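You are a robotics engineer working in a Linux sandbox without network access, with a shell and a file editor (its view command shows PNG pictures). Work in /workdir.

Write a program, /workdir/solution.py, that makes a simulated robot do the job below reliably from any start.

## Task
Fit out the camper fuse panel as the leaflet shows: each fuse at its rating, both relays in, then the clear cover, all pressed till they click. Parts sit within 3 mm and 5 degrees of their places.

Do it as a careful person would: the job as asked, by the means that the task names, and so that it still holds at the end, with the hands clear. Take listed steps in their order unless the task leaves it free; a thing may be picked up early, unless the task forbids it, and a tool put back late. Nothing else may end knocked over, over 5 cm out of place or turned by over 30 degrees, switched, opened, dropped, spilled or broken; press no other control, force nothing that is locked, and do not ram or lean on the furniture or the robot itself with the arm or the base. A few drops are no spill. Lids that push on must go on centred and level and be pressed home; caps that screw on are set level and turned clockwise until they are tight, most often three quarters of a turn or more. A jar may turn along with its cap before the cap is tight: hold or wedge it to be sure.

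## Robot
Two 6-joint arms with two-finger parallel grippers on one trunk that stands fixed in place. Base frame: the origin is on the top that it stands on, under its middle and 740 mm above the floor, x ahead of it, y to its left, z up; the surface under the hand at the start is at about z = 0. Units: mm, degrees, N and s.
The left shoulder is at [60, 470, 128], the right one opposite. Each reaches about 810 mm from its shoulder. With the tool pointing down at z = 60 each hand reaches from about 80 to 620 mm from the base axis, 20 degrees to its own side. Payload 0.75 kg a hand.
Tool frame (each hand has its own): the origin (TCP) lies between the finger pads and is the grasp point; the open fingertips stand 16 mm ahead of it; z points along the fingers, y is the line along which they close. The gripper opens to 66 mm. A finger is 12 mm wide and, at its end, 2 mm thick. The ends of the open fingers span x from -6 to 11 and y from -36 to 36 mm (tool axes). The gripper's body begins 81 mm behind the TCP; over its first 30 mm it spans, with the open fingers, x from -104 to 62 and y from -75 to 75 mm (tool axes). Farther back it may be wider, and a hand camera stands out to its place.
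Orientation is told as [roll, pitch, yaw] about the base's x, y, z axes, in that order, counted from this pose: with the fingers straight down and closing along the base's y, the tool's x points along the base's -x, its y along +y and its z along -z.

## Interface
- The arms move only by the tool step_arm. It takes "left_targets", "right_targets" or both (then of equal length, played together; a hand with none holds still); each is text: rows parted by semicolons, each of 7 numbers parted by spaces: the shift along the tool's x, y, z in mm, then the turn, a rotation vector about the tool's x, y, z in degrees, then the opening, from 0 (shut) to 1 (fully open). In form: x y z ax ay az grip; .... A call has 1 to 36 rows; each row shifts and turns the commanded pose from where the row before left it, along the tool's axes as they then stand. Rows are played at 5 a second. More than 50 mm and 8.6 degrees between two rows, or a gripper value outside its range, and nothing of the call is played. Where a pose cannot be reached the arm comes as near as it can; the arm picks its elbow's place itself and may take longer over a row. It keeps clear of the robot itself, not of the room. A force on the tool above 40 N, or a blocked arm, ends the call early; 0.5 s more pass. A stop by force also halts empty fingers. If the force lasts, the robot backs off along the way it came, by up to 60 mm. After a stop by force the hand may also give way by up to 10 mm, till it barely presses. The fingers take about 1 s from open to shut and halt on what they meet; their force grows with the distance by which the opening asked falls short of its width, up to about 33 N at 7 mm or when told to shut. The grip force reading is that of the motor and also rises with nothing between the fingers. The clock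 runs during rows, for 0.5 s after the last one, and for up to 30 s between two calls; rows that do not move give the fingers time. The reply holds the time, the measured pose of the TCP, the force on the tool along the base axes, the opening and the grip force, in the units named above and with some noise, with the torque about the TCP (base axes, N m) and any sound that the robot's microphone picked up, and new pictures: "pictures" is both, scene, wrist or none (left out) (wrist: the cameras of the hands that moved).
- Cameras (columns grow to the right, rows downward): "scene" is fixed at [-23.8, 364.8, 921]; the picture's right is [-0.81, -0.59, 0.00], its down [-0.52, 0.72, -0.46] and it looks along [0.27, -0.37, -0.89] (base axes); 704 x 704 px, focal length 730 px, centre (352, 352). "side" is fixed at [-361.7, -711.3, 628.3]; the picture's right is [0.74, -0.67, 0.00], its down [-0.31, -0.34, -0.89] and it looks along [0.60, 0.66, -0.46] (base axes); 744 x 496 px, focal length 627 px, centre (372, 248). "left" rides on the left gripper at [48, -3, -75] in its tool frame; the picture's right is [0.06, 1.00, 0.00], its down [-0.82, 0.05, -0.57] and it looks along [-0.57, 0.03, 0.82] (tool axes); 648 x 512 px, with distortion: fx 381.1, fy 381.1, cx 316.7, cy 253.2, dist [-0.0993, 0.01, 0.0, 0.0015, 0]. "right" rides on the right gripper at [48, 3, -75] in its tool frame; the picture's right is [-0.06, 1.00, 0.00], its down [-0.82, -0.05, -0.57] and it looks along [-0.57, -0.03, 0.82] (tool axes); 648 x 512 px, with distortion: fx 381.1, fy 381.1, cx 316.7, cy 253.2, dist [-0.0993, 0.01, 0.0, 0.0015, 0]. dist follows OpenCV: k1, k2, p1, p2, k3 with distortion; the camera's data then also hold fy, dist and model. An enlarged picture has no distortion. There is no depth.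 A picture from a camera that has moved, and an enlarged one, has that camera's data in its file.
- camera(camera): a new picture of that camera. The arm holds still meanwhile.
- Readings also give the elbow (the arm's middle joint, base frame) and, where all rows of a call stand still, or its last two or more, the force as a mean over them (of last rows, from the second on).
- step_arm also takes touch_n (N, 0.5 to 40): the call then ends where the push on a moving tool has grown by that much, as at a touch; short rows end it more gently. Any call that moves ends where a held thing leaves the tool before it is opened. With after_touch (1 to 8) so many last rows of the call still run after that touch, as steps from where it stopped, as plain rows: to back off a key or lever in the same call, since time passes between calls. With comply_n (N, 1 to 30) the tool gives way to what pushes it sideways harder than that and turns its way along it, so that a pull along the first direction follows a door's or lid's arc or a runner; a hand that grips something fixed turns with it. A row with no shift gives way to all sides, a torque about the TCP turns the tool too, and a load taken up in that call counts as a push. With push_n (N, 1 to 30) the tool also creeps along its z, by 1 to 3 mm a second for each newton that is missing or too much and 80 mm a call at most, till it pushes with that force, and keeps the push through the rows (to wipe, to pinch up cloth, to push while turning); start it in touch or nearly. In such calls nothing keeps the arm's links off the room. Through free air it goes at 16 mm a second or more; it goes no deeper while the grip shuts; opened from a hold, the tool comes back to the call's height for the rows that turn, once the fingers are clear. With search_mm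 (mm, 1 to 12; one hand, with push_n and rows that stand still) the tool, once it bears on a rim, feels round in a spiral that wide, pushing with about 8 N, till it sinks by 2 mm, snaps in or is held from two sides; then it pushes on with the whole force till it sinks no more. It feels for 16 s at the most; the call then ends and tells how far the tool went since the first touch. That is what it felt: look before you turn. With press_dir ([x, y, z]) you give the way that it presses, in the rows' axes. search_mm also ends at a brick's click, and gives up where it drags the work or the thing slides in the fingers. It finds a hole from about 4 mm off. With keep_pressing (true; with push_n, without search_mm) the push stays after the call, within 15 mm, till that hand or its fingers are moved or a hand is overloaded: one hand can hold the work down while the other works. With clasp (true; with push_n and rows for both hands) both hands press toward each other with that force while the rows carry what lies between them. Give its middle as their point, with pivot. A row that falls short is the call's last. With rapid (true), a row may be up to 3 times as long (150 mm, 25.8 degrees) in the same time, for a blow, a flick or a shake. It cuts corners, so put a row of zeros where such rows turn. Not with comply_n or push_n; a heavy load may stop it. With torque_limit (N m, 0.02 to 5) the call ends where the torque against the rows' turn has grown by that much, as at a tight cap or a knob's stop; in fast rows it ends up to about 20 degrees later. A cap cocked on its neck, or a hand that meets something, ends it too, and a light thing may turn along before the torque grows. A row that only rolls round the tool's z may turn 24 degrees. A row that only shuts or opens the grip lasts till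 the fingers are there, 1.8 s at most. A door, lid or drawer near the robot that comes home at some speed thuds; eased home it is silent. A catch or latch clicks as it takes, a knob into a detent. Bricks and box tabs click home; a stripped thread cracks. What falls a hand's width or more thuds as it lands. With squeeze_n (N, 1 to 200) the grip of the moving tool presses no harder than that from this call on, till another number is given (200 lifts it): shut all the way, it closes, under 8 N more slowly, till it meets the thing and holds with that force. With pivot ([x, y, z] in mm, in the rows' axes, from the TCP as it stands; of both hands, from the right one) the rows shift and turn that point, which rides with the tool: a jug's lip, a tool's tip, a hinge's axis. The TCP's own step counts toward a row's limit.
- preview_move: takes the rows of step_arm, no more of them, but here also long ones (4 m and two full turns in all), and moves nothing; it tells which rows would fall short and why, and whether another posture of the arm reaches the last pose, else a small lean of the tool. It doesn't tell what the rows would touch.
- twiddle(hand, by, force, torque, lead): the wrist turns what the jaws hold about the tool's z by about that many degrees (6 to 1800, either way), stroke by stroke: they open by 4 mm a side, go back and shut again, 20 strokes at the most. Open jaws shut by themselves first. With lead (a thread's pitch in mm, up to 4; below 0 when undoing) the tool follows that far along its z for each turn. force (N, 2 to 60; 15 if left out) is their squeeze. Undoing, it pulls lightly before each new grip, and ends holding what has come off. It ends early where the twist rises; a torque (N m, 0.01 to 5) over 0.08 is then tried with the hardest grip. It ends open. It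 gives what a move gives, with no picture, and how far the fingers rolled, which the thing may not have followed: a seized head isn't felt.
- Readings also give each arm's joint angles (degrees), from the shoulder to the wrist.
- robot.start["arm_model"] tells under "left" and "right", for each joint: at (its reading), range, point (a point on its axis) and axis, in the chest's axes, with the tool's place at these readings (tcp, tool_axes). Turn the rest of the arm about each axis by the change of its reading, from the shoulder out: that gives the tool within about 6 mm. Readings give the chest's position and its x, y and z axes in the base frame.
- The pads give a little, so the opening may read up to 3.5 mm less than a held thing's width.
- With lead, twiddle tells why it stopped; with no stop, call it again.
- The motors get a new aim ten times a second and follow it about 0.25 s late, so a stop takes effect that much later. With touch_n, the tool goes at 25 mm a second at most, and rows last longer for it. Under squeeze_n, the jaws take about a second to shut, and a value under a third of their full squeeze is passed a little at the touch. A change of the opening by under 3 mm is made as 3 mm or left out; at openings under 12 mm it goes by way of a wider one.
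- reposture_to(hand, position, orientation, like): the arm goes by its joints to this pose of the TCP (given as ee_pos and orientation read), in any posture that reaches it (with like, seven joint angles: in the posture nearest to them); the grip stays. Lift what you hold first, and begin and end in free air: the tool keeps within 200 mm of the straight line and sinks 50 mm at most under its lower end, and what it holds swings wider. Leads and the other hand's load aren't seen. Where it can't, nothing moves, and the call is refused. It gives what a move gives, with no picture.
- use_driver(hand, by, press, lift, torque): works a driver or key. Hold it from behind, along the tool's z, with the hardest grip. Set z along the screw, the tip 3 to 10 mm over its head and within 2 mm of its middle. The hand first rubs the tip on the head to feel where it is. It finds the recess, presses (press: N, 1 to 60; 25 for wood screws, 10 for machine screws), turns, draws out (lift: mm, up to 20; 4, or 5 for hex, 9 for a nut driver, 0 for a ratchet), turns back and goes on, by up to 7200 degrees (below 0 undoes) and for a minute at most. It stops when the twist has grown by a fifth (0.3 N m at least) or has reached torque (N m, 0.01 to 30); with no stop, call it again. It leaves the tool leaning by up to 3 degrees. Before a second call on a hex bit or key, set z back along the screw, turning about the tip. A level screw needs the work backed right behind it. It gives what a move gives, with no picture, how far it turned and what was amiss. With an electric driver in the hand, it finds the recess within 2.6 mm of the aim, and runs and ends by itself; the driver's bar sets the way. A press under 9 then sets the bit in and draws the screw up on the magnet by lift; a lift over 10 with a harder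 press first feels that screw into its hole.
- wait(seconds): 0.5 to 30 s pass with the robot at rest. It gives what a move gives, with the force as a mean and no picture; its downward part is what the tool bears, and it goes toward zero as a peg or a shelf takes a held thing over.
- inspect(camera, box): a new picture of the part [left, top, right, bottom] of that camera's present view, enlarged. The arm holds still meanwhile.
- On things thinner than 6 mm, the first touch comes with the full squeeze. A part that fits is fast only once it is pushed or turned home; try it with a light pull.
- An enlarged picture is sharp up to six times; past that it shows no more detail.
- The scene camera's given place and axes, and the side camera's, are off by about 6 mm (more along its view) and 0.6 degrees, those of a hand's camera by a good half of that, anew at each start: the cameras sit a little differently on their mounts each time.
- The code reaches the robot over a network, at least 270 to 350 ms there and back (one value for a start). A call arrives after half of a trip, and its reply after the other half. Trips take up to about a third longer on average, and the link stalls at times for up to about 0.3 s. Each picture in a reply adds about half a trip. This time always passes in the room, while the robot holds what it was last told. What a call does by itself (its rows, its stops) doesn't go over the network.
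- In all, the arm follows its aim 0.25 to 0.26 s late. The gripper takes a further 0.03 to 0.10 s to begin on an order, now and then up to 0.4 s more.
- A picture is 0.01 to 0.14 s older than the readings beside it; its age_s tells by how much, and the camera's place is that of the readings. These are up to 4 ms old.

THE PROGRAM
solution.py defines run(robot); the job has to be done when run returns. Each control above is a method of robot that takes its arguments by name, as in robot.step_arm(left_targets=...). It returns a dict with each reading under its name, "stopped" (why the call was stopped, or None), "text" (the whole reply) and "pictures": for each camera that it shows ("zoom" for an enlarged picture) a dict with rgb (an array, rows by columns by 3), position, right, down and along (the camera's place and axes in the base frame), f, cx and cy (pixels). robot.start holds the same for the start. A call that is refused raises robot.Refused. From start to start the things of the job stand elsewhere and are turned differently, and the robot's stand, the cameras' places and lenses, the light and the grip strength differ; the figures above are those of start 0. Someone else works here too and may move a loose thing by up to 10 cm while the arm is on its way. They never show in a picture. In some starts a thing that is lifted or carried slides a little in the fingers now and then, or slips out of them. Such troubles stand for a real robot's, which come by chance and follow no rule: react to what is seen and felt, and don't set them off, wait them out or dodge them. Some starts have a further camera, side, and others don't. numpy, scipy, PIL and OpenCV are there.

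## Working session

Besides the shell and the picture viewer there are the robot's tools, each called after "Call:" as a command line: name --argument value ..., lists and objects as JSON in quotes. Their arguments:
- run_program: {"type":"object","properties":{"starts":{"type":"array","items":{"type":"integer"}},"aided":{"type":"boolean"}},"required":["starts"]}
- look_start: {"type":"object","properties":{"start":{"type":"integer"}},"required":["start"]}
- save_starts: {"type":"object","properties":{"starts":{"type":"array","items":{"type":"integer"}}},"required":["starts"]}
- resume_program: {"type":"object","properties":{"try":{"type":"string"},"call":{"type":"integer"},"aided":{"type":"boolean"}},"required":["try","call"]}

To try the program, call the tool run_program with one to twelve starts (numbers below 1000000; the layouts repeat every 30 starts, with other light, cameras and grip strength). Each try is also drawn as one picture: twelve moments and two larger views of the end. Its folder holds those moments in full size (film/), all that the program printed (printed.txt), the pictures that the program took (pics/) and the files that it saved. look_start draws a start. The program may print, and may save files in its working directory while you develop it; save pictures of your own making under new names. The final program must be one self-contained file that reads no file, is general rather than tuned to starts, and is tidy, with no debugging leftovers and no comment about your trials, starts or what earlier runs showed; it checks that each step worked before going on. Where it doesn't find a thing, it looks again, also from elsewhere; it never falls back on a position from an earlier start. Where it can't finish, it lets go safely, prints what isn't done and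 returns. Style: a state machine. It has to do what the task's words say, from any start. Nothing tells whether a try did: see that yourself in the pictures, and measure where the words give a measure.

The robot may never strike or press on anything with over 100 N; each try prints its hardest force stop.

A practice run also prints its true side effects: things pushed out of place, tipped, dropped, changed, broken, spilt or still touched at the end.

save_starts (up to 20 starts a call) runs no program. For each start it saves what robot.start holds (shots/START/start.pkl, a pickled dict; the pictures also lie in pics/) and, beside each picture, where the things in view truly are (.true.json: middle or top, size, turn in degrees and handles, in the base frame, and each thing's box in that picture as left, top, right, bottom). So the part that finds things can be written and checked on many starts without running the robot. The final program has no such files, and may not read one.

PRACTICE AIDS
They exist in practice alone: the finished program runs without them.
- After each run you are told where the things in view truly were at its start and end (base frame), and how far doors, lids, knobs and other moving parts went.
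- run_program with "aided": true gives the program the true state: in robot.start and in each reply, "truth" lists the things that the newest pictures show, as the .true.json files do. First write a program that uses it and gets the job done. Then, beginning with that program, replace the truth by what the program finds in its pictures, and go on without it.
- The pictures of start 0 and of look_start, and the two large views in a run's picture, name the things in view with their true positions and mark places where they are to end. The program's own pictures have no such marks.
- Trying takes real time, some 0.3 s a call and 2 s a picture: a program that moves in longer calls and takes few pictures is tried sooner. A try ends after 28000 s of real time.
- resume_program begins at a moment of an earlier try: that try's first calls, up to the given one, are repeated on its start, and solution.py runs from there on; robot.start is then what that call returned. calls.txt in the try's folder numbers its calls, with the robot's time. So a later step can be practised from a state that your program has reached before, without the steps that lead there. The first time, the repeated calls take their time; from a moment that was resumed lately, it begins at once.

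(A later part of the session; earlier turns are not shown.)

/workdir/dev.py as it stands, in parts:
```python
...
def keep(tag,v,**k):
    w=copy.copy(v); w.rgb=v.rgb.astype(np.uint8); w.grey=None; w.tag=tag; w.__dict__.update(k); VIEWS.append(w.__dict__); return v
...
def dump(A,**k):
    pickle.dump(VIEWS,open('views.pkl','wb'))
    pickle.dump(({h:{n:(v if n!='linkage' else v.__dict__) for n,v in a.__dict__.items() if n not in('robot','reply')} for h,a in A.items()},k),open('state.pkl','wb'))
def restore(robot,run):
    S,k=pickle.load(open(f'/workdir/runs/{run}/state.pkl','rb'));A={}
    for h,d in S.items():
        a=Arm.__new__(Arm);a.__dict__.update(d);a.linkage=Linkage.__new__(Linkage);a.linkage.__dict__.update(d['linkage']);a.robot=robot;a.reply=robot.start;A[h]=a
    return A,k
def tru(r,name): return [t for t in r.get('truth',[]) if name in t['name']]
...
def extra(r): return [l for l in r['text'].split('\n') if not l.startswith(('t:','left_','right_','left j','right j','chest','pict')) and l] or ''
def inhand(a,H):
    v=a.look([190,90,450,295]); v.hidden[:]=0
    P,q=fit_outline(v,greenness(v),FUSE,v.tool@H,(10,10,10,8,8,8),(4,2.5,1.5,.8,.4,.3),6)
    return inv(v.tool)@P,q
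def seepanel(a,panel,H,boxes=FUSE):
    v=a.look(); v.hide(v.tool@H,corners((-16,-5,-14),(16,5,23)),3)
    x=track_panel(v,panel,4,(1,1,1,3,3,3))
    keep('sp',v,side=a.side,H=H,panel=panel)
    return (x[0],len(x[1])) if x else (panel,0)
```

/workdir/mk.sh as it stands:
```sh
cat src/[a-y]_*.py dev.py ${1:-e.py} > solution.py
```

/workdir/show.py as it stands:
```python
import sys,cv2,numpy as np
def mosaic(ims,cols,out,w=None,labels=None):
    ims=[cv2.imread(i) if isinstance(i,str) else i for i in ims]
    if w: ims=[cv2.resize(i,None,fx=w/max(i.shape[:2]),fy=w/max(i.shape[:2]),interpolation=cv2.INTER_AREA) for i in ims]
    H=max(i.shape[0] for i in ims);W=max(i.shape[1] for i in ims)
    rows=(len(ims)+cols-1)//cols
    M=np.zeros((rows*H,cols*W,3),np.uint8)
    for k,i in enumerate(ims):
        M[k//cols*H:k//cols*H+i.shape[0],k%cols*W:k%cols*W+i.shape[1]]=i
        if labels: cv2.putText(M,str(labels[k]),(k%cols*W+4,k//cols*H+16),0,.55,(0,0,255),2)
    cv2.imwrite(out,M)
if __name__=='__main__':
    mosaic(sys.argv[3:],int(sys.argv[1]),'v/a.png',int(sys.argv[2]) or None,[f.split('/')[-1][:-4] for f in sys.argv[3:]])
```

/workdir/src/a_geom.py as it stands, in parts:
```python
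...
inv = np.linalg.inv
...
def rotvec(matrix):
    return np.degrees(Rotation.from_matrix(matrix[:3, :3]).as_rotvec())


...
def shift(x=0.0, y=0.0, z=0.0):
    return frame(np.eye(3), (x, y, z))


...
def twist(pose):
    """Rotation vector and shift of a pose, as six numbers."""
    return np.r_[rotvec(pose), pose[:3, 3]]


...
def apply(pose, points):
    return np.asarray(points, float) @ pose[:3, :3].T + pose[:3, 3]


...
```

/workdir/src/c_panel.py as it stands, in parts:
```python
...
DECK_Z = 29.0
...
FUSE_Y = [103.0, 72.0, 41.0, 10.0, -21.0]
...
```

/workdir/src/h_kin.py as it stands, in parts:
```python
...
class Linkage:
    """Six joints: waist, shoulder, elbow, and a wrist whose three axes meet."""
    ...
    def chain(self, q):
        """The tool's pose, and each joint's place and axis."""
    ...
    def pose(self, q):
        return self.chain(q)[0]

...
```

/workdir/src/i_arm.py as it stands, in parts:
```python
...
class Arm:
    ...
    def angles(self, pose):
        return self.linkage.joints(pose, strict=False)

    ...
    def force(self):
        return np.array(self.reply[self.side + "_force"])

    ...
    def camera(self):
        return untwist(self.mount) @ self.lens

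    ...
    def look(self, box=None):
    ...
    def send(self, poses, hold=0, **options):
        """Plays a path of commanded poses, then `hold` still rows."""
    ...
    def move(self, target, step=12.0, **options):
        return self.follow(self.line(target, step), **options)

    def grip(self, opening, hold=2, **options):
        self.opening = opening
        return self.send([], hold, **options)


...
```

```bash
cd /workdir; cat runs/010_start15/printed.txt | cut -c1-200
```

```text
[ 54.22  32.77  70.89   4.04  74.68 -33.17] [ 0.    0.52  1.06  0.03 -1.58 -0.11]
up t 93.1 d [-0.2   2.7  12.32] c-p [ 0.2  -2.7  12.68] lag [ 0.05 -1.1  -0.55  0.27  0.19 -0.18] [ 0.08 -1.17 -0.51  0.28  0.16 -0.09] F [-4.1  6.2 -4.3]
z15 t 94.3 d [ 1.5   0.6  11.22] c-p [-1.5  -0.6   3.78] lag [ 0.08 -0.73  0.55  0.25 -0.46 -0.21] [ 0.08 -0.78  0.57  0.3  -0.5  -0.21] F [ 5.3 -7.7  3.5]
z10 t 95.6 d [ 1.6  -0.2   9.32] c-p [-1.6   0.2   0.68] lag [ 0.03 -0.48  0.71  0.27 -0.52 -0.28] [ 0.08 -0.57  0.78  0.32 -0.52 -0.26] F [ 4.1 -5.7  2.7]
z7 t 96.8 d [ 1.7  -0.1   6.82] c-p [-1.7   0.1   0.18] lag [ 0.02 -0.41  0.69  0.35 -0.51 -0.33] [-0.02 -0.43  0.63  0.33 -0.51 -0.3 ] F [ 4.5 -5.5  3.4]
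z5 t 98.0 d [ 1.7  -0.4   6.02] c-p [-1.7   0.4  -1.02] lag [ 0.01 -0.24  0.63  0.33 -0.4  -0.33] [-0.02 -0.34  0.76  0.33 -0.53 -0.32] F [ 3.3 -4.5  3.1]
z3 t 99.3 d [ 1.6  -0.2   4.52] c-p [-1.6   0.2  -1.52] lag [ 0.01 -0.16  0.59  0.34 -0.43 -0.44] [-0.02 -0.25  0.69  0.34 -0.55 -0.35] F [ 3.3 -4.2  4.4]
z1 t 100.5 d [ 1.9  -1.2   3.92] c-p [-1.9   1.2  -2.92] lag [-0.02 -0.14  0.82  0.32 -0.46 -0.47] [-0.02 -0.15  0.81  0.34 -0.47 -0.37] F [ 2.2 -3.5  4.2]
z0 t 101.7 d [ 2.3  -1.    3.42] c-p [-2.3   1.   -3.42] lag [ 0.03 -0.13  0.9   0.32 -0.55 -0.43] [-0.02 -0.1   0.92  0.35 -0.53 -0.38] F [ 1.1 -3.2  3.7]
z-1 t 102.9 d [ 2.3  -1.1   3.02] c-p [-2.3   1.1  -4.02] lag [ 0.02 -0.12  1.01  0.32 -0.67 -0.34] [-0.02 -0.15  0.93  0.35 -0.69 -0.39] F [ 2.3 -2.7  4. ]
z-3 t 104.1 d [ 2.   -1.4   1.52] c-p [-2.    1.4  -4.52] lag [-0.04 -0.    0.89  0.35 -0.53 -0.51] [-0.02 -0.05  0.95  0.36 -0.61 -0.41] F [ 1.5 -2.4  5.4]
up t 105.4 d [-0.5   2.1  12.92] c-p [ 0.5  -2.1  12.08] lag [-0.01 -1.14 -0.36  0.28  0.05 -0.26] [-0.02 -1.17 -0.31  0.28  0.06 -0.19] F [-2.8  5.4 -5.3]
z15 t 106.7 d [ 1.1  -0.   11.02] c-p [-1.1   0.    3.98] lag [ 0.01 -0.8   0.62  0.25 -0.46 -0.29] [-0.02 -0.88  0.67  0.3  -0.5  -0.31] F [ 5.4 -6.5  2.7]
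z10 t 107.9 d [ 1.4  -0.7   8.62] c-p [-1.4   0.7   1.38] lag [-0.04 -0.64  0.85  0.32 -0.58 -0.37] [-0.02 -0.67  0.78  0.32 -0.52 -0.36] F [ 4.7 -6.   2.4]
z7 t 109.2 d [ 1.   -0.5   5.72] c-p [-1.    0.5   1.28] lag [-0.07 -0.44  0.53  0.36 -0.31 -0.51] [-0.02 -0.53  0.63  0.33 -0.41 -0.4 ] F [ 3.9 -5.9  2.7]
z5 t 110.4 d [ 1.1  -0.7   5.42] c-p [-1.1   0.7  -0.42] lag [-0.06 -0.35  0.69  0.31 -0.48 -0.49] [-0.02 -0.44  0.76  0.33 -0.63 -0.42] F [ 2.1 -3.4  3.1]
z3 t 111.6 d [ 1.2  -0.6   3.32] c-p [-1.2   0.6  -0.32] lag [-0.04 -0.34  0.67  0.31 -0.46 -0.48] [-0.02 -0.35  0.69  0.34 -0.45 -0.45] F [ 4.  -4.7  3.8]
z1 t 112.9 d [ 1.1  -0.6   2.92] c-p [-1.1   0.6  -1.92] lag [-0.05 -0.25  0.83  0.31 -0.71 -0.5 ] [-0.02 -0.25  0.81  0.34 -0.67 -0.47] F [ 1.1 -1.7  2.3]
z0 t 114.1 d [ 1.3  -1.1   2.12] c-p [-1.3   1.1  -2.12] lag [-0.08 -0.25  0.86  0.34 -0.61 -0.54] [-0.12 -0.2   0.82  0.35 -0.53 -0.48] F [ 4.  -4.7  3.2]
z-1 t 115.3 d [ 1.4  -1.2   1.12] c-p [-1.4   1.2  -2.12] lag [-0.08 -0.28  0.91  0.34 -0.63 -0.54] [-0.12 -0.15  0.73  0.35 -0.49 -0.49] F [ 2.5 -3.6  4.4]
z-3 t 116.5 d [ 1.2  -1.   -0.38] c-p [-1.2   1.   -2.62] lag [-0.09 -0.09  0.68  0.38 -0.45 -0.56] [-0.12 -0.15  0.65  0.36 -0.41 -0.51] F [ 2.4 -4.   4.1]
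up t 117.7 d [ 0.3  -0.   14.62] c-p [-0.3   0.   10.38] lag [-0.08 -1.27  0.2   0.29 -0.01 -0.34] [-0.12 -1.27  0.19  0.28 -0.14 -0.29] F [-4.8  7.  -4.2]
z15 t 119.0 d [ 0.2  -0.8  10.82] c-p [-0.2   0.8   4.18] lag [-0.15 -0.9   0.75  0.31 -0.58 -0.47] [-0.12 -0.88  0.67  0.3  -0.5  -0.41] F [ 6.3 -7.6  2.4]
z10 t 120.2 d [ 0.4  -1.3   8.12] c-p [-0.4   1.3   1.88] lag [-0.17 -0.64  0.76  0.32 -0.47 -0.5 ] [-0.12 -0.67  0.78  0.32 -0.52 -0.46] F [ 4.6 -6.1  3. ]
z7 t 121.5 d [ 0.7  -1.6   6.92] c-p [-0.7   1.6   0.08] lag [-0.17 -0.55  0.94  0.36 -0.62 -0.53] [-0.12 -0.53  0.93  0.33 -0.61 -0.5 ] F [ 3.3 -4.   2.7]
z5 t 122.7 d [ 0.5  -1.2   4.72] c-p [-0.5   1.2   0.28] lag [-0.17 -0.46  0.75  0.36 -0.51 -0.51] [-0.12 -0.54  0.76  0.33 -0.53 -0.52] F [ 4.4 -5.6  4.1]
z3 t 123.9 d [ 0.2  -0.8   2.32] c-p [-0.2   0.8   0.68] lag [-0.17 -0.36  0.51  0.36 -0.36 -0.61] [-0.22 -0.45  0.49  0.34 -0.35 -0.55] F [ 3.  -5.1  3.1]
z1 t 125.2 d [ 0.   -1.    0.52] c-p [-0.    1.    0.48] lag [-0.2  -0.36  0.55  0.36 -0.4  -0.65] [-0.22 -0.35  0.51  0.34 -0.37 -0.57] F [ 3.  -3.4  2.9]
z0 t 126.5 d [-0.1  -1.    0.22] c-p [ 0.1   1.   -0.22] lag [-0.21 -0.32  0.61  0.37 -0.5  -0.66] [-0.22 -0.3   0.52  0.35 -0.53 -0.58] F [ 1.8 -2.3  2.3]
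z-1 t 127.7 d [ 0.2  -1.3  -0.18] c-p [-0.2   1.3  -0.82] lag [-0.19 -0.21  0.55  0.34 -0.33 -0.53] [-0.22 -0.25  0.53  0.35 -0.39 -0.49] F [ 3.8 -4.   2.2]
z-3 t 128.9 d [ 0.4  -1.5  -0.58] c-p [-0.4   1.5  -2.42] lag [-0.2  -0.09  0.64  0.38 -0.41 -0.56] [-0.22 -0.15  0.75  0.36 -0.51 -0.51] F [ 2.  -2.6  3.2]
rep 0 0 t 131.9 d [ 1.1  -0.8   0.42] c-p [-1.1   0.8  -0.42] lag [-0.1  -0.32  0.66  0.39 -0.42 -0.46] [-0.12 -0.3   0.62  0.35 -0.43 -0.38] F [ 2.6 -4.6  4.5]
rep 0 0 t 134.9 d [ 1.9  -0.5   1.62] c-p [-1.9   0.5  -1.62] lag [-0.   -0.31  0.87  0.39 -0.65 -0.38] [-0.02 -0.3   0.82  0.35 -0.63 -0.38] F [ 3.4 -4.2  4. ]
rep 0 0 t 138.0 d [ 1.6  -0.2   0.62] c-p [-1.6   0.2  -0.62] lag [ 0.02 -0.31  0.67  0.3  -0.51 -0.32] [-0.02 -0.3   0.72  0.35 -0.53 -0.38] F [ 3.4 -4.1  3.5]
rep 0.5 0 t 141.0 d [1.8  0.2  0.12] c-p [-1.3  -0.2  -0.12] lag [-0.   -0.29  0.55  0.36 -0.48 -0.35] [ 0.04 -0.34  0.52  0.35 -0.49 -0.32] F [ 3.5 -5.4  3.7]
rep 1 0 t 144.1 d [ 4.   -0.2   2.82] c-p [-3.    0.2  -2.82] lag [ 0.1  -0.24  0.98  0.42 -0.7  -0.28] [ 0.09 -0.27  1.01  0.35 -0.74 -0.17] F [ 3.1 -3.7  4.4]
rep 1 0.5 t 147.1 d [3.3  0.3  1.52] c-p [-2.3   0.2  -1.52] lag [ 0.05 -0.32  0.86  0.39 -0.64 -0.32] [ 0.06 -0.36  0.86  0.35 -0.6  -0.2 ] F [ 3.9 -4.8  2.6]
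rep 1 1 t 150.1 d [3.5  1.   0.62] c-p [-2.5   0.   -0.62] lag [ 0.1  -0.45  0.92  0.36 -0.7  -0.27] [ 0.02 -0.45  0.81  0.35 -0.66 -0.24] F [ 3.7 -5.3  2.7]
rep 0 0 t 153.2 d [ 3.3   1.   -0.18] c-p [-3.3  -1.    0.18] lag [ 0.24 -0.42  0.71  0.35 -0.53 -0.11] [ 0.18 -0.4   0.62  0.35 -0.53 -0.08] F [ 2.1 -2.8  2.8]
wait t 156.1 d [ 2.8   1.4  -0.58] c-p [-2.8  -1.4   0.58] lag [ 0.2  -0.37  0.54  0.41 -0.5  -0.16] [ 0.18 -0.4   0.52  0.35 -0.43 -0.08] F [ 2.8 -2.7  1.5]
```

```bash
cd /workdir; cat > e.py <<'EOF'
def run(robot):
    A,k=restore(robot,'007_start15'); a=A['left']; panel=k['panel']; H=k['H']@shift(.7,3.6,0)
    H,q=inhand(a,H); print(q,twist(inv(k['H'])@H))
    P,n=seepanel(a,panel,H); print(n,twist(inv(panel)@P))
    S=P@shift(0,FUSE_Y[0],DECK_Z)
    def tip(): return apply(inv(S)@a.pose@H,[0,0,-12.7])
    a.move(shift(z=16)@S@inv(H))
    P,n=seepanel(a,panel,H); print(n,twist(inv(panel)@P)); S=P@shift(0,FUSE_Y[0],DECK_Z)
    for dx,dy in [(0,0),(0,.5),(0,1),(0,1.5),(0,2),(0,2.5),(0,-1),(0,-2),(.5,0),(1,0),(1.5,0),(2,0),(2.5,0),(-1,0),(-2,0),(0,0)]:
        a.move(S@shift(dx,dy,12.7+12)@inv(H),step=3)
        a.move(S@shift(dx,dy,12.7+3)@inv(H),step=2)
        s=f'{dx} {dy}: '
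        for i in range(6):
            t=tip(); e=np.array([dx,dy])-t[:2]
            s+=f'{t} {a.force[2]:.0f} | '
            if t[2]<-3 or a.force[2]>13: break
            a.send([shift(*(.7*e if t[2]>.4 else 0*e),-2)@a.command],1)
        print(s,tip(),a.force,extra(a.reply))
        a.move(shift(z=8)@a.pose,step=2)
        H2,q=inhand(a,H); print('    slip',q,twist(inv(H)@H2)); H=H2
EOF
sh mk.sh
```

```text
(no output)
```

Call:
resume_program --try "007_start15" --call 41 --aided true

```text
start 15: the program ran to its end; ended at 277 s after 135 calls; force stops 0; side effects: maxi fuse green is still touched; picture: runs/011_start15/film.png
truly, at the start (base frame, mm): blue blade fuse middle [199.0, 241.0, 24.0], turned -93.0 degrees; yellow blade fuse middle [196.0, 202.0, 24.0], turned -93.0 degrees; orange blade fuse middle [192.0, 122.0, 24.0], turned -93.0 degrees; green blade fuse middle [190.0, 82.0, 24.0], turned -93.0 degrees; red blade fuse middle [188.0, 42.0, 24.0], turned -93.0 degrees; cube relay middle [155.0, -101.0, 14.0], turned 162.0 degrees; cube relay middle [276.0, 9.0, 14.0], turned -93.0 degrees; clear fuse cover middle [319.0, -329.0, 20.0], turned 3.0 degrees; leaflet middle [506.0, -26.0, 133.0], turned -84.0 degrees; relay holder middle [225.0, -125.0, 10.0], turned -90.0 degrees; purple blade fuse middle [194.0, 162.0, 24.0], turned -93.0 degrees; fuse holder middle [193.0, 142.0, 10.0], turned -93.0 degrees
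truly, at the end (base frame, mm): blue blade fuse middle [199.0, 242.0, 24.0], turned -92.0 degrees; yellow blade fuse middle [197.0, 202.0, 24.0], turned -92.0 degrees; orange blade fuse middle [194.0, 122.0, 24.0], turned -92.0 degrees; green blade fuse middle [349.0, 53.0, 50.0], turned -90.0 degrees; red blade fuse middle [191.0, 42.0, 24.0], turned -92.0 degrees; cube relay middle [155.0, -101.0, 14.0], turned 162.0 degrees; cube relay middle [276.0, 9.0, 14.0], turned -93.0 degrees; clear fuse cover middle [319.0, -329.0, 20.0], turned 3.0 degrees; leaflet middle [506.0, -26.0, 133.0], turned -84.0 degrees; fuse holder middle [195.0, 142.0, 10.0], turned -92.0 degrees; purple blade fuse middle [196.0, 162.0, 24.0], turned -92.0 degrees; relay holder middle [225.0, -125.0, 10.0], turned -90.0 degrees; safety goggles middle [620.0, -550.0, 37.0], turned -76.0 degrees
16 2.06 0.13] [ 4.2 -7.  14.2] 
    slip 0.98 [-0.06  0.    0.   -0.    0.01  0.06]
0 2.5: [-0.12  3.42  0.23] 4 | [-0.12  3.42  0.23] 7 | [-0.13  3.42  0.13] 11 | [0.13 3.05 0.11] 15 |  [0.13 3.05 0.11] [ 0.6 -0.3 15.1] 
    slip 0.98 [ 0.11 -0.02  0.05  0.    0.   -0.04]
0 -1: [-1.02 -1.02  2.12] 4 | [-1.09 -0.58 -0.43] 5 | [-0.99 -0.58 -0.53] 12 | [-0.64 -0.43 -2.28] 6 | [-0.27 -0.49 -3.22] 9 |  [-0.27 -0.49 -3.22] [ 1.1 -0.8  8.9] 
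    slip 0.98 [ 0.44 -0.1   0.04  0.03  0.15  0.12]
0 -2: [ 0.79 -1.46  2.65] 4 | [ 0.66 -1.52  1.62] 4 | [ 0.84 -1.62  0.22] 10 | [ 0.84 -1.72  0.22] 12 | [ 1.09 -2.1   0.2 ] 16 |  [ 1.09 -2.1   0.2 ] [ 3.8 -3.7 16.4] 
    slip 0.98 [ 0.1   0.04 -0.05 -0.02 -0.02 -0.05]
0.5 0: [0.01 0.54 1.79] 2 | [0.01 0.7  1.22] 4 | [-0.    0.5  -0.18] 5 | [ 0.18 -0.3  -1.69] 7 | [ 0.07 -0.3  -1.89] 9 | [-0.01 -0.19 -2.7 ] 9 |  [-0.07 -0.36 -3.82] [-0.7  0.9 10.7] 
    slip 0.98 [-0.05 -0.16  0.04  0.05  0.03  0.09]
1 0: [1.31 0.   3.03] 3 | [1.34 0.03 1.61] 3 | [1.52 0.14 0.01] 4 | [ 1.41  0.14 -0.39] 10 | [ 0.15 -0.35 -1.5 ] 10 | [-0.1  -0.01 -3.73] 8 |  [-0.1  -0.01 -3.73] [-0.7 -0.4  8. ] 
    slip 0.98 [-0.    0.15 -0.09 -0.03 -0.01 -0.01]
1.5 0: [1.68 1.44 2.9 ] 4 | [1.31 1.57 0.55] 3 | [1.31 1.37 0.35] 7 | [ 1.18 -0.85 -0.31] 11 | [ 1.18 -0.85 -0.31] 13 |  [ 1.18 -0.85 -0.31] [ 0.5 -0.4 13.2] 
    slip 0.98 [ 0.3   0.01  0.03 -0.02  0.01 -0.09]
2 0: [1.99 0.62 2.94] 4 | [1.86 0.52 1.14] 4 | [1.67 0.79 0.17] 9 | [1.75 0.62 0.04] 13 | [2.1  0.15 0.22] 15 |  [2.1  0.15 0.22] [ 2.1 -1.5 14.8] 
    slip 0.99 [ 0.04  0.13 -0.07 -0.02  0.04  0.1 ]
2.5 0: [3.04 0.48 3.15] 2 | [2.62 0.79 0.31] 4 | [2.62 0.79 0.31] 9 | [2.87 0.42 0.29] 12 | [ 3.12 -0.36  0.07] 14 |  [ 3.12 -0.36  0.07] [ 1.8  0.1 13.6] 
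    slip 0.98 [ 0.15  0.06 -0.   -0.02  0.02 -0.02]
-1 0: [-1.42  0.7   1.54] 4 | [-1.71  1.03  0.2 ] 8 | [-1.01 -0.27 -1.29] 4 | [-0.72 -0.07 -1.89] 6 | [-0.49  0.06 -3.4 ] 8 |  [-0.49  0.06 -3.4 ] [ 2.7 -4.3  8.4] 
    slip 0.98 [-0.07 -0.24  0.07  0.09  0.01  0.07]
-2 0: [-2.1   1.24  2.57] 3 | [-1.64  0.63 -0.13] 5 | [-1.66  0.27 -0.46] 5 | [-1.05 -0.22 -1.57] 6 | [-0.59 -0.07 -2.42] 7 | [-0.63 -0.43 -4.25] 11 |  [-0.63 -0.43 -4.25] [ 3.6 -3.2 10.9] 
    slip 0.98 [ 0.05 -0.1   0.06  0.01 -0.01 -0.03]
0 0: [-0.15 -0.29  3.39] 4 | [-0.28 -0.49  0.99] 4 | [-0.51 -0.28 -1.61] 6 | [-0.54 -0.34 -2.04] 7 | [-0.55 -0.24 -2.84] 8 | [-0.3  -0.15 -3.92] 10 |  [-0.3  -0.15 -3.92] [ 1.7 -1.7  9.5] 
    slip 0.98 [ 0.01 -0.04 -0.01  0.01  0.03  0.06]
```

```bash
cd /workdir; cat runs/011_start15/printed.txt | cut -c1-260
```

```text
0.98 [ 0.05  0.5   0.64  0.72  3.66 -0.48]
13 [-0.08  0.11  0.01 -0.24  0.2  -0.2 ]
11 [-0.05  0.11  0.02 -0.24 -0.09 -0.46]
0 0: [ 0.27 -1.69  1.69] 4 | [-0.21  0.01 -1.9 ] 6 | [-0.21  0.01 -2.5 ] 4 | [-0.21  0.01 -2.5 ] 4 | [-0.21 -0.09 -2.7 ] 8 | [-0.27 -0.36 -4.11] 10 |  [-0.27 -0.36 -4.11] [ 1.  -4.2 10.2] 
    slip 0.98 [-0.01 -0.09  0.01  0.03  0.04  0.09]
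0 0.5: [-0.46 -0.33  5.19] 5 | [-0.29 -0.63  2.69] 4 | [-0.84  0.38 -1.  ] 3 | [-0.94 -0.33 -1.41] 5 | [-0.5  -0.3  -2.22] 7 | [-0.44 -0.21 -2.91] 8 |  [-0.47 -0.07 -3.44] [ 1.3 -1.6 10.2] 
    slip 0.98 [ 0.08  0.   -0.04  0.   -0.   -0.05]
0 1: [0.02 0.41 3.48] 4 | [-0.61  0.67  0.22] 4 | [-0.46  0.1  -1.  ] 5 | [-0.52 -0.07 -2.42] 6 | [-0.73 -0.37 -3.22] 8 |  [-0.73 -0.37 -3.22] [ 3.2 -5.4  8.5] 
    slip 0.98 [-0.11 -0.12  0.05  0.01 -0.    0.06]
0 1.5: [0.2  2.43 2.88] 4 | [0.09 2.23 1.18] 4 | [-0.02  1.83  0.38] 10 | [0.05 1.56 0.35] 14 |  [0.05 1.56 0.35] [ 2.3 -1.4 13.8] 
    slip 0.98 [ 0.19  0.04 -0.05 -0.   -0.01 -0.11]
0 2: [0.1  2.13 0.14] 11 | [0.16 2.06 0.13] 14 |  [0.16 2.06 0.13] [ 4.2 -7.  14.2] 
    slip 0.98 [-0.06  0.    0.   -0.    0.01  0.06]
0 2.5: [-0.12  3.42  0.23] 4 | [-0.12  3.42  0.23] 7 | [-0.13  3.42  0.13] 11 | [0.13 3.05 0.11] 15 |  [0.13 3.05 0.11] [ 0.6 -0.3 15.1] 
    slip 0.98 [ 0.11 -0.02  0.05  0.    0.   -0.04]
0 -1: [-1.02 -1.02  2.12] 4 | [-1.09 -0.58 -0.43] 5 | [-0.99 -0.58 -0.53] 12 | [-0.64 -0.43 -2.28] 6 | [-0.27 -0.49 -3.22] 9 |  [-0.27 -0.49 -3.22] [ 1.1 -0.8  8.9] 
    slip 0.98 [ 0.44 -0.1   0.04  0.03  0.15  0.12]
0 -2: [ 0.79 -1.46  2.65] 4 | [ 0.66 -1.52  1.62] 4 | [ 0.84 -1.62  0.22] 10 | [ 0.84 -1.72  0.22] 12 | [ 1.09 -2.1   0.2 ] 16 |  [ 1.09 -2.1   0.2 ] [ 3.8 -3.7 16.4] 
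    slip 0.98 [ 0.1   0.04 -0.05 -0.02 -0.02 -0.05]
0.5 0: [0.01 0.54 1.79] 2 | [0.01 0.7  1.22] 4 | [-0.    0.5  -0.18] 5 | [ 0.18 -0.3  -1.69] 7 | [ 0.07 -0.3  -1.89] 9 | [-0.01 -0.19 -2.7 ] 9 |  [-0.07 -0.36 -3.82] [-0.7  0.9 10.7] 
    slip 0.98 [-0.05 -0.16  0.04  0.05  0.03  0.09]
1 0: [1.31 0.   3.03] 3 | [1.34 0.03 1.61] 3 | [1.52 0.14 0.01] 4 | [ 1.41  0.14 -0.39] 10 | [ 0.15 -0.35 -1.5 ] 10 | [-0.1  -0.01 -3.73] 8 |  [-0.1  -0.01 -3.73] [-0.7 -0.4  8. ] 
    slip 0.98 [-0.    0.15 -0.09 -0.03 -0.01 -0.01]
1.5 0: [1.68 1.44 2.9 ] 4 | [1.31 1.57 0.55] 3 | [1.31 1.37 0.35] 7 | [ 1.18 -0.85 -0.31] 11 | [ 1.18 -0.85 -0.31] 13 |  [ 1.18 -0.85 -0.31] [ 0.5 -0.4 13.2] 
    slip 0.98 [ 0.3   0.01  0.03 -0.02  0.01 -0.09]
2 0: [1.99 0.62 2.94] 4 | [1.86 0.52 1.14] 4 | [1.67 0.79 0.17] 9 | [1.75 0.62 0.04] 13 | [2.1  0.15 0.22] 15 |  [2.1  0.15 0.22] [ 2.1 -1.5 14.8] 
    slip 0.99 [ 0.04  0.13 -0.07 -0.02  0.04  0.1 ]
2.5 0: [3.04 0.48 3.15] 2 | [2.62 0.79 0.31] 4 | [2.62 0.79 0.31] 9 | [2.87 0.42 0.29] 12 | [ 3.12 -0.36  0.07] 14 |  [ 3.12 -0.36  0.07] [ 1.8  0.1 13.6] 
    slip 0.98 [ 0.15  0.06 -0.   -0.02  0.02 -0.02]
-1 0: [-1.42  0.7   1.54] 4 | [-1.71  1.03  0.2 ] 8 | [-1.01 -0.27 -1.29] 4 | [-0.72 -0.07 -1.89] 6 | [-0.49  0.06 -3.4 ] 8 |  [-0.49  0.06 -3.4 ] [ 2.7 -4.3  8.4] 
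    slip 0.98 [-0.07 -0.24  0.07  0.09  0.01  0.07]
-2 0: [-2.1   1.24  2.57] 3 | [-1.64  0.63 -0.13] 5 | [-1.66  0.27 -0.46] 5 | [-1.05 -0.22 -1.57] 6 | [-0.59 -0.07 -2.42] 7 | [-0.63 -0.43 -4.25] 11 |  [-0.63 -0.43 -4.25] [ 3.6 -3.2 10.9] 
    slip 0.98 [ 0.05 -0.1   0.06  0.01 -0.01 -0.03]
0 0: [-0.15 -0.29  3.39] 4 | [-0.28 -0.49  0.99] 4 | [-0.51 -0.28 -1.61] 6 | [-0.54 -0.34 -2.04] 7 | [-0.55 -0.24 -2.84] 8 | [-0.3  -0.15 -3.92] 10 |  [-0.3  -0.15 -3.92] [ 1.7 -1.7  9.5] 
    slip 0.98 [ 0.01 -0.04 -0.01  0.01  0.03  0.06]
```

```bash
cd /workdir; cat > e.py <<'EOF'
LOG=[]
def run(robot):
    A,k=restore(robot,'007_start15'); a=A['left']; panel=k['panel']; H=k['H']@shift(.7,3.6,0)
    H,q=inhand(a,H); print(q,twist(inv(k['H'])@H))
    P,n=seepanel(a,panel,H); print(n,twist(inv(panel)@P))
    S=P@shift(0,FUSE_Y[0],DECK_Z)
    def tip(): return apply(inv(S)@a.pose@H,[0,0,-12.7])
    def log(tag):
        LOG.append((a.q,a.angles(a.command),a.force,a.reply['left_moment'])); print(tag,tip(),rotvec(inv(S)@a.pose@H),a.force,a.reply['left_moment'],a.angles(a.command)-a.q,a.reply['stopped'] or '',extra(a.reply))
    a.move(shift(z=16)@S@inv(H))
    P,n=seepanel(a,panel,H); print(n,twist(inv(panel)@P)); S=P@shift(-.3,FUSE_Y[0]-.2,DECK_Z)
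    for dx,dy in [(0,0)]*4:
        a.move(S@shift(dx,dy,12.7+12)@inv(H),step=3); log('up')
        a.move(S@shift(dx,dy,12.7+3)@inv(H),step=2)
        for i in range(7):
            t=tip(); e=np.array([dx,dy])-t[:2]; log('down')
            if t[2]<-3 or a.force[2]>13: break
            a.send([shift(*(.7*e if t[2]>.4 else 0*e),-2)@a.command],2)
        if tip()[2]<-2: break
    for i in range(14):
        f=a.force
        a.send([shift(-.0*f[0],-.0*f[1],-2)@a.command],2); log('push')
        if i%4==3: print('    slip',twist(inv(H)@inhand(a,H)[0]))
        if a.force[2]>33 or a.reply['stopped'] or 'click' in a.reply['text']: break
    for i in range(3):
        a.send([shift(z=-2)@a.command],2); log('more')
    a.move(a.pose); log('relax'); print('    slip',twist(inv(H)@inhand(a,H)[0]))
    a.grip(46,3); log('open')
    a.move(shift(z=50)@a.pose); keep('fo',a.look(),side='left',H=H)
    print(tru(robot.camera(camera='scene'),'green'))
    pickle.dump((LOG,a.linkage.__dict__),open('log.pkl','wb'))
    dump(A,**k)
EOF
sh mk.sh
```

```text
(no output)
```

Call:
resume_program --try "007_start15" --call 41 --aided true

```text
start 15: the program ran to its end; ended at 138 s after 37 calls; force stops 0; side effects: none; picture: runs/012_start15/film.png
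truly, at the start (base frame, mm): blue blade fuse middle [199.0, 241.0, 24.0], turned -93.0 degrees; yellow blade fuse middle [196.0, 202.0, 24.0], turned -93.0 degrees; orange blade fuse middle [192.0, 122.0, 24.0], turned -93.0 degrees; green blade fuse middle [190.0, 82.0, 24.0], turned -93.0 degrees; red blade fuse middle [188.0, 42.0, 24.0], turned -93.0 degrees; cube relay middle [155.0, -101.0, 14.0], turned 162.0 degrees; cube relay middle [276.0, 9.0, 14.0], turned -93.0 degrees; clear fuse cover middle [319.0, -329.0, 20.0], turned 3.0 degrees; leaflet middle [506.0, -26.0, 133.0], turned -84.0 degrees; relay holder middle [225.0, -125.0, 10.0], turned -90.0 degrees; purple blade fuse middle [194.0, 162.0, 24.0], turned -93.0 degrees; fuse holder middle [193.0, 142.0, 10.0], turned -93.0 degrees
truly, at the end (base frame, mm): blue blade fuse middle [199.0, 242.0, 24.0], turned -92.0 degrees; yellow blade fuse middle [197.0, 202.0, 24.0], turned -92.0 degrees; orange blade fuse middle [194.0, 122.0, 24.0], turned -92.0 degrees; green blade fuse middle [350.0, 53.0, 39.0], turned -90.0 degrees; red blade fuse middle [191.0, 42.0, 24.0], turned -92.0 degrees; cube relay middle [155.0, -101.0, 14.0], turned 162.0 degrees; cube relay middle [276.0, 9.0, 14.0], turned -93.0 degrees; clear fuse cover middle [319.0, -329.0, 20.0], turned 3.0 degrees; leaflet middle [506.0, -26.0, 133.0], turned -84.0 degrees; fuse holder middle [195.0, 142.0, 10.0], turned -92.0 degrees; purple blade fuse middle [196.0, 162.0, 24.0], turned -92.0 degrees; relay holder middle [225.0, -125.0, 10.0], turned -90.0 degrees; safety goggles middle [620.0, -550.0, 37.0], turned -76.0 degrees
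 0.2   0.26] [-0.5 -1.2 12.2] [0.5, 0.27, -0.06] [-0.24  0.55  1.05  0.4  -1.23 -0.13]  
push [-0.04 -0.1  -6.52] [-0.24  0.21  0.15] [-1.2 -0.4 13.3] [0.56, 0.29, -0.1] [-0.25  0.66  1.17  0.4  -1.45 -0.05]  
push [ 0.11 -0.21 -7.3 ] [-0.24  0.11  0.14] [-0.6  0.1 16.6] [0.66, 0.33, -0.07] [-0.28  0.75  1.24  0.49 -1.57 -0.13]  
    slip [-0.12  0.03 -0.01 -0.02  0.15  0.35]
push [ 0.08 -0.63 -7.66] [-0.44  0.11  0.13] [-1.8  0.6 18.9] [0.68, 0.35, -0.1] [-0.25  0.93  1.25  0.38 -1.59 -0.08]  
push [ 0.23 -1.01 -7.88] [-0.54  0.01  0.12] [-0.7  1.6 19.6] [0.75, 0.38, -0.09] [-0.28  1.09  1.33  0.42 -1.69 -0.13]  
push [ 0.17 -1.14 -8.02] [-0.74 -0.08  0.  ] [-0.3 -1.7 21.9] [0.74, 0.34, -0.18] [-0.28  1.39  1.19  0.39 -1.63 -0.02]  
push [ 0.15 -1.3  -8.15] [-0.84 -0.08 -0.01] [-3.6  4.7 22.3] [0.74, 0.41, -0.19] [-0.26  1.56  1.26  0.34 -1.79 -0.01]  
    slip [ 2.66 -0.01  0.05  0.    0.73  0.51]
push [ 0.19 -1.53 -8.3 ] [-1.04 -0.18 -0.02] [-1.9  1.1 26.3] [0.73, 0.43, -0.11] [-0.26  1.83  1.15  0.32 -1.73 -0.01]  
push [ 0.17 -1.7  -8.43] [-1.14 -0.18 -0.03] [-1.3  3.6 27.7] [0.8, 0.47, -0.13] [-0.25  2.01  1.22  0.27 -1.89  0.01]  
push [ 0.41 -1.77 -8.74] [-1.24 -0.28 -0.04] [-2.6  3.2 30.6] [0.81, 0.45, -0.13] [-0.24  2.21  1.21  0.3  -1.94 -0.01]  
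push [ 0.38 -2.14 -9.17] [-1.34 -0.28  0.05] [-5.   4.6 30.9] [0.82, 0.46, -0.09] [-0.24  2.34  1.29  0.26 -2.06 -0.1 ]  
    slip [ 4.78  0.3  -0.05 -0.07  1.41  1.22]
push [ 0.17 -2.6  -9.3 ] [-1.44 -0.29  0.04] [-5.5  6.1 30.9] [0.78, 0.43, -0.1] [-0.26  2.5   1.39  0.21 -2.23 -0.13]  
push [ 0.21 -2.88 -9.92] [-1.55 -0.39  0.13] [-6.1  6.5 31.8] [0.81, 0.51, -0.05] [-0.29  2.68  1.35  0.25 -2.23 -0.28]  
more [  0.44  -3.61 -11.28] [-1.75 -0.4   0.21] [-5.2  6.4 32.1] [0.8, 0.48, -0.07] [-0.26  2.74  1.38  0.15 -2.14 -0.31]  
more [  0.49  -3.79 -11.69] [-1.85 -0.5   0.2 ] [-5.6  7.6 32.2] [0.81, 0.48, -0.1] [-0.28  2.94  1.34  0.18 -2.16 -0.36]  
more [  0.16  -4.25 -12.72] [-1.96 -0.5   0.18] [-7.4  8.8 32. ] [0.82, 0.5, -0.05] [-0.32  3.06  1.32  0.13 -2.18 -0.38]  
relax [  0.14  -4.41 -12.95] [-2.06 -0.5   0.17] [-8.2 10.1 31.3] [0.8, 0.5, -0.06] [-0.3   3.09  1.23  0.07 -2.03 -0.33]  
    slip [ 5.31  0.39 -0.15 -0.04  3.02  4.94]
open [  7.57  -4.61 -18.14] [-2.34 -1.17  0.25] [-3.9  7.1 22.5] [0.28, 0.41, -0.13] [ 0.2   2.37  1.44  0.47 -0.92 -0.05]  
[{'name': 'green blade fuse', 'centre': [350.0, 53.0, 39.0], 'size': [8.0, 29.0, 34.0], 'yaw': -90.0, 'tilt': 0, 'foot_top_z': [22.0, 56.0]}]
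```

```bash
cd /workdir; head -22 runs/012_start15/printed.txt | cut -c1-200; python3 show.py 3 600 $(ls runs/012_start15/pics/*.png | tail -5 | head -4) 
```

```text
0.98 [ 0.05  0.5   0.64  0.72  3.66 -0.48]
13 [-0.08  0.11  0.01 -0.24  0.2  -0.2 ]
11 [-0.05  0.08  0.02 -0.25 -0.09 -0.43]
up [-0.1   0.39  8.29] [ 0.31 -0.09 -0.46] [-0.1  2.  -6.1] [-0.27, -0.12, 0.01] [ 0.11 -2.   -0.46  0.21  0.25  0.13]  
down [ 0.23 -1.28  2.94] [-0.02  0.18  0.18] [-0.3 -0.7  3.8] [0.29, 0.15, -0.05] [-0.32  0.02  0.96  0.49 -0.79  0.02]  
down [ 0.55 -0.29  0.36] [-0.03  0.09  0.24] [ 1.5 -2.7  3.4] [0.24, 0.1, -0.05] [-0.3   0.01  0.88  0.58 -0.63 -0.09]  
down [ 0.74  0.02 -1.16] [-0.03  0.19  0.33] [ 2.1 -2.4  4.6] [0.26, 0.15, -0.07] [-0.22  0.02  0.95  0.49 -0.77 -0.1 ]  
down [-0.03  0.03 -2.07] [-0.04  0.29  0.31] [ 2.1 -4.1 10.6] [0.43, 0.11, -0.04] [-0.26  0.13  0.97  0.41 -0.95 -0.12]  
down [ 0.26 -0.07 -2.87] [-0.04  0.3   0.31] [-0.2 -1.2  8.6] [0.4, 0.2, -0.03] [-0.23  0.16  1.17  0.41 -1.17 -0.11]  
down [ 0.3  -0.14 -3.49] [-0.14  0.2   0.29] [ 0.8 -3.   9.8] [0.5, 0.22, -0.03] [-0.25  0.34  1.12  0.45 -1.17 -0.14]  
push [ 0.09  0.16 -4.78] [-0.14  0.2   0.28] [-0.5 -1.1 10.8] [0.47, 0.23, -0.02] [-0.25  0.47  1.04  0.45 -1.22 -0.15]  
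push [ 0.06 -0.1  -6.02] [-0.24  0.2   0.26] [-0.5 -1.2 12.2] [0.5, 0.27, -0.06] [-0.24  0.55  1.05  0.4  -1.23 -0.13]  
push [-0.04 -0.1  -6.52] [-0.24  0.21  0.15] [-1.2 -0.4 13.3] [0.56, 0.29, -0.1] [-0.25  0.66  1.17  0.4  -1.45 -0.05]  
push [ 0.11 -0.21 -7.3 ] [-0.24  0.11  0.14] [-0.6  0.1 16.6] [0.66, 0.33, -0.07] [-0.28  0.75  1.24  0.49 -1.57 -0.13]  
    slip [-0.12  0.03 -0.01 -0.02  0.15  0.35]
push [ 0.08 -0.63 -7.66] [-0.44  0.11  0.13] [-1.8  0.6 18.9] [0.68, 0.35, -0.1] [-0.25  0.93  1.25  0.38 -1.59 -0.08]  
push [ 0.23 -1.01 -7.88] [-0.54  0.01  0.12] [-0.7  1.6 19.6] [0.75, 0.38, -0.09] [-0.28  1.09  1.33  0.42 -1.69 -0.13]  
push [ 0.17 -1.14 -8.02] [-0.74 -0.08  0.  ] [-0.3 -1.7 21.9] [0.74, 0.34, -0.18] [-0.28  1.39  1.19  0.39 -1.63 -0.02]  
push [ 0.15 -1.3  -8.15] [-0.84 -0.08 -0.01] [-3.6  4.7 22.3] [0.74, 0.41, -0.19] [-0.26  1.56  1.26  0.34 -1.79 -0.01]  
    slip [ 2.66 -0.01  0.05  0.    0.73  0.51]
push [ 0.19 -1.53 -8.3 ] [-1.04 -0.18 -0.02] [-1.9  1.1 26.3] [0.73, 0.43, -0.11] [-0.26  1.83  1.15  0.32 -1.73 -0.01]  
push [ 0.17 -1.7  -8.43] [-1.14 -0.18 -0.03] [-1.3  3.6 27.7] [0.8, 0.47, -0.13] [-0.25  2.01  1.22  0.27 -1.89  0.01]  
```

View /workdir/v/a.png

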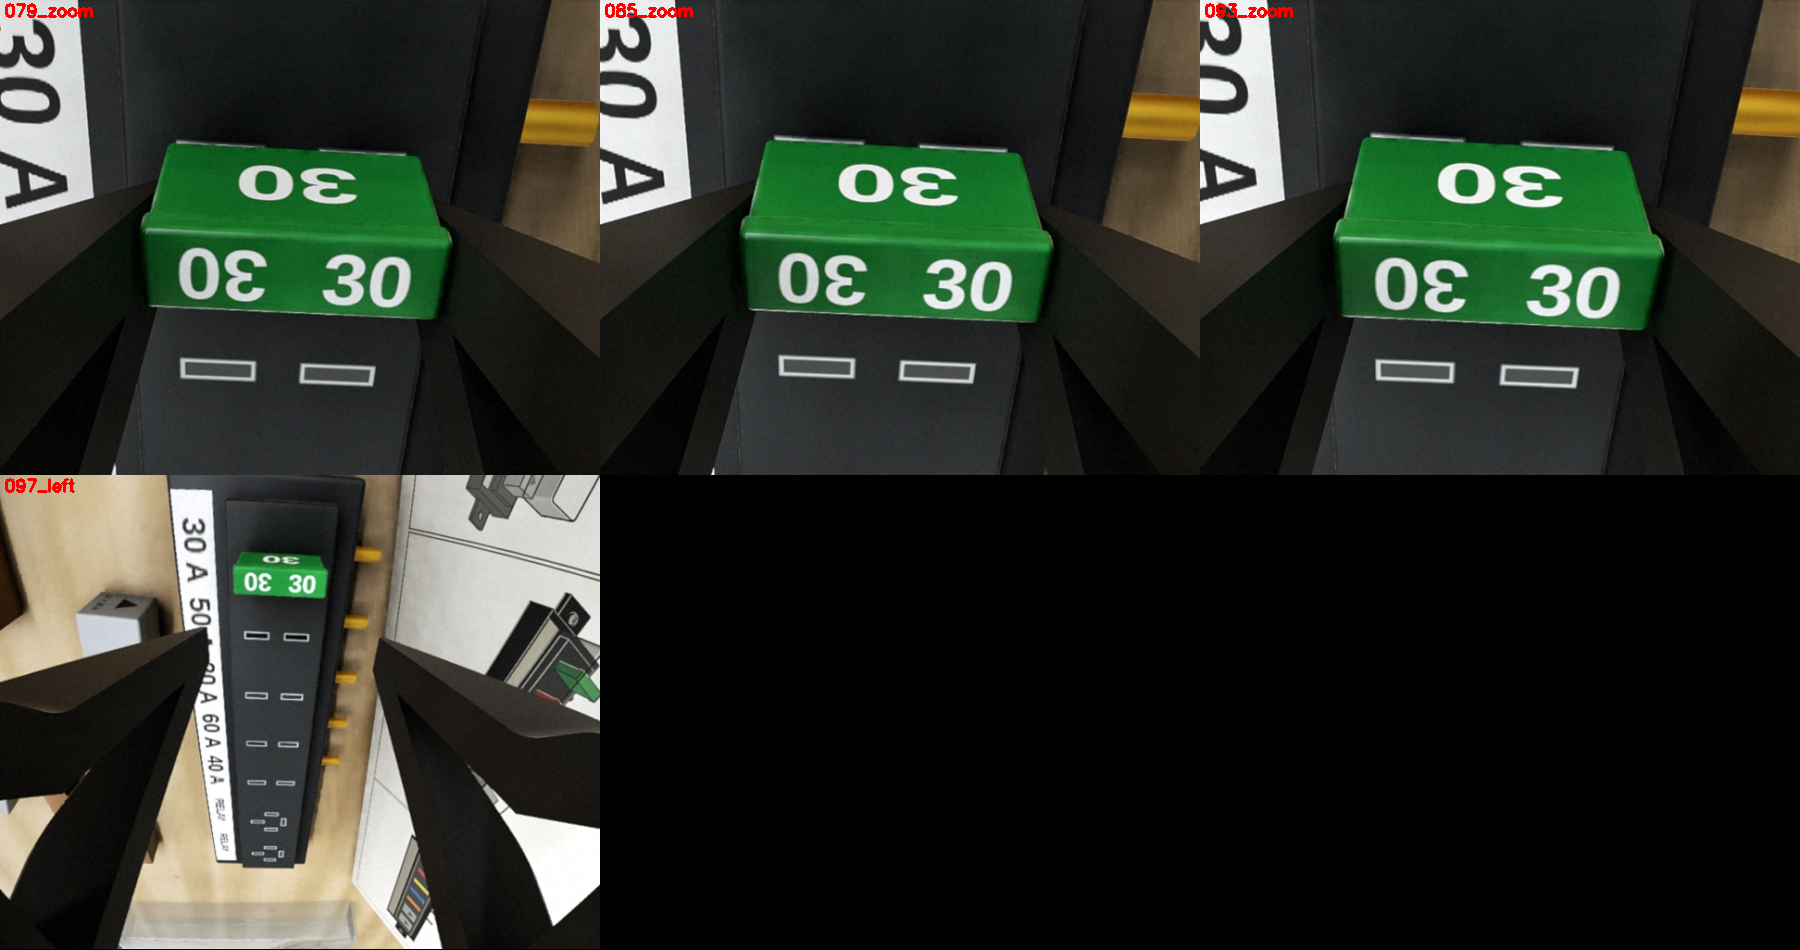

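```bash
cd /workdir; cat > t10.py <<'EOF'
from lib import *
LOG,d=pickle.load(open('runs/012_start15/log.pkl','rb'))
L=Linkage.__new__(Linkage);L.__dict__.update(d)
T=[];E=[]
for q,qc,F,M in LOG:
    P,pl,ax=L.chain(q)
    tau=-(np.cross(ax,P[:3,3]-pl)@F/1000+ax@np.array(M)); T.append(tau);E.append(qc-q)
T=np.array(T);E=np.array(E)
for t,e in zip(T,E): print(t,e)
for j in range(6):
    c=np.polyfit(E[:,j],T[:,j],1); print(j,c,np.std(np.polyval(c,E[:,j])-T[:,j]))
EOF
python3 t10.py
```

```text
[ 0.54 -2.92 -1.99  0.22 -0.09  0.  ] [ 0.11 -2.   -0.46  0.21  0.25  0.13]
[-0.38  1.65  0.92 -0.12 -0.22  0.03] [-0.32  0.02  0.96  0.49 -0.79  0.02]
[-0.18  1.68  1.6  -0.05  0.38  0.04] [-0.3   0.01  0.88  0.58 -0.63 -0.09]
[0.14 2.26 1.95 0.04 0.36 0.05] [-0.22  0.02  0.95  0.49 -0.77 -0.1 ]
[-0.32  5.31  4.   -0.11  0.57  0.02] [-0.26  0.13  0.97  0.41 -0.95 -0.12]
[-0.46  4.03  2.35 -0.2  -0.21  0.  ] [-0.23  0.16  1.17  0.41 -1.17 -0.11]
[-0.55  4.68  3.18 -0.22  0.11 -0.  ] [-0.25  0.34  1.12  0.45 -1.17 -0.14]
[-0.55  5.06  2.85 -0.25 -0.32 -0.01] [-0.25  0.47  1.04  0.45 -1.22 -0.15]
[-0.62  5.74  3.24 -0.28 -0.34  0.03] [-0.24  0.55  1.05  0.4  -1.23 -0.13]
[-0.73  6.18  3.21 -0.28 -0.61  0.06] [-0.25  0.66  1.17  0.4  -1.45 -0.05]
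[-0.3   7.76  4.07 -0.16 -0.69  0.03] [-0.28  0.75  1.24  0.49 -1.57 -0.13]
[-0.7   8.85  4.41 -0.31 -0.91  0.05] [-0.25  0.93  1.25  0.38 -1.59 -0.08]
[ 0.07  9.12  4.5  -0.03 -1.    0.04] [-0.28  1.09  1.33  0.42 -1.69 -0.13]
[-0.79 10.53  6.06 -0.32 -0.36  0.13] [-0.28  1.39  1.19  0.39 -1.63 -0.02]
[-0.38 10.22  4.12 -0.16 -1.81  0.14] [-0.26  1.56  1.26  0.34 -1.79 -0.01]
[-0.61 12.54  6.43 -0.4  -0.97  0.06] [-0.26  1.83  1.15  0.32 -1.73 -0.01]
[ 0.35 13.06  6.29 -0.04 -1.36  0.07] [-0.25  2.01  1.22  0.27 -1.89  0.01]
[-0.32 14.53  7.05 -0.29 -1.4   0.07] [-0.24  2.21  1.21  0.3  -1.94 -0.01]
[-0.91 14.5   6.41 -0.52 -1.91  0.03] [-0.24  2.34  1.29  0.26 -2.06 -0.1 ]
[-0.71 14.45  6.03 -0.43 -2.15  0.04] [-0.26  2.5   1.39  0.21 -2.23 -0.13]
[-0.8  14.8   6.04 -0.54 -2.33 -0.01] [-0.29  2.68  1.35  0.25 -2.23 -0.28]
[-0.46 15.03  6.33 -0.41 -2.15  0.01] [-0.26  2.74  1.38  0.15 -2.14 -0.31]
[-0.32 14.99  6.01 -0.32 -2.39  0.04] [-0.28  2.94  1.34  0.18 -2.16 -0.36]
[-0.71 14.72  5.33 -0.48 -2.8  -0.01] [-0.32  3.06  1.32  0.13 -2.18 -0.38]
[-0.69 14.26  4.7  -0.46 -3.09 -0.  ] [-0.3   3.09  1.23  0.07 -2.03 -0.33]
[ 0.28 10.6   3.97 -0.18 -1.71  0.09] [ 0.2   2.37  1.44  0.47 -0.92 -0.05]
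0 [1.99 0.08] 0.2970248311097443
1 [4.   3.78] 1.2844900973150448
2 [ 4.54 -0.95] 1.3160113005363931
3 [ 0.71 -0.49] 0.15655744653235307
4 [1.34 0.95] 0.6328823485247561
5 [0.17 0.06] 0.03345757288447929
```

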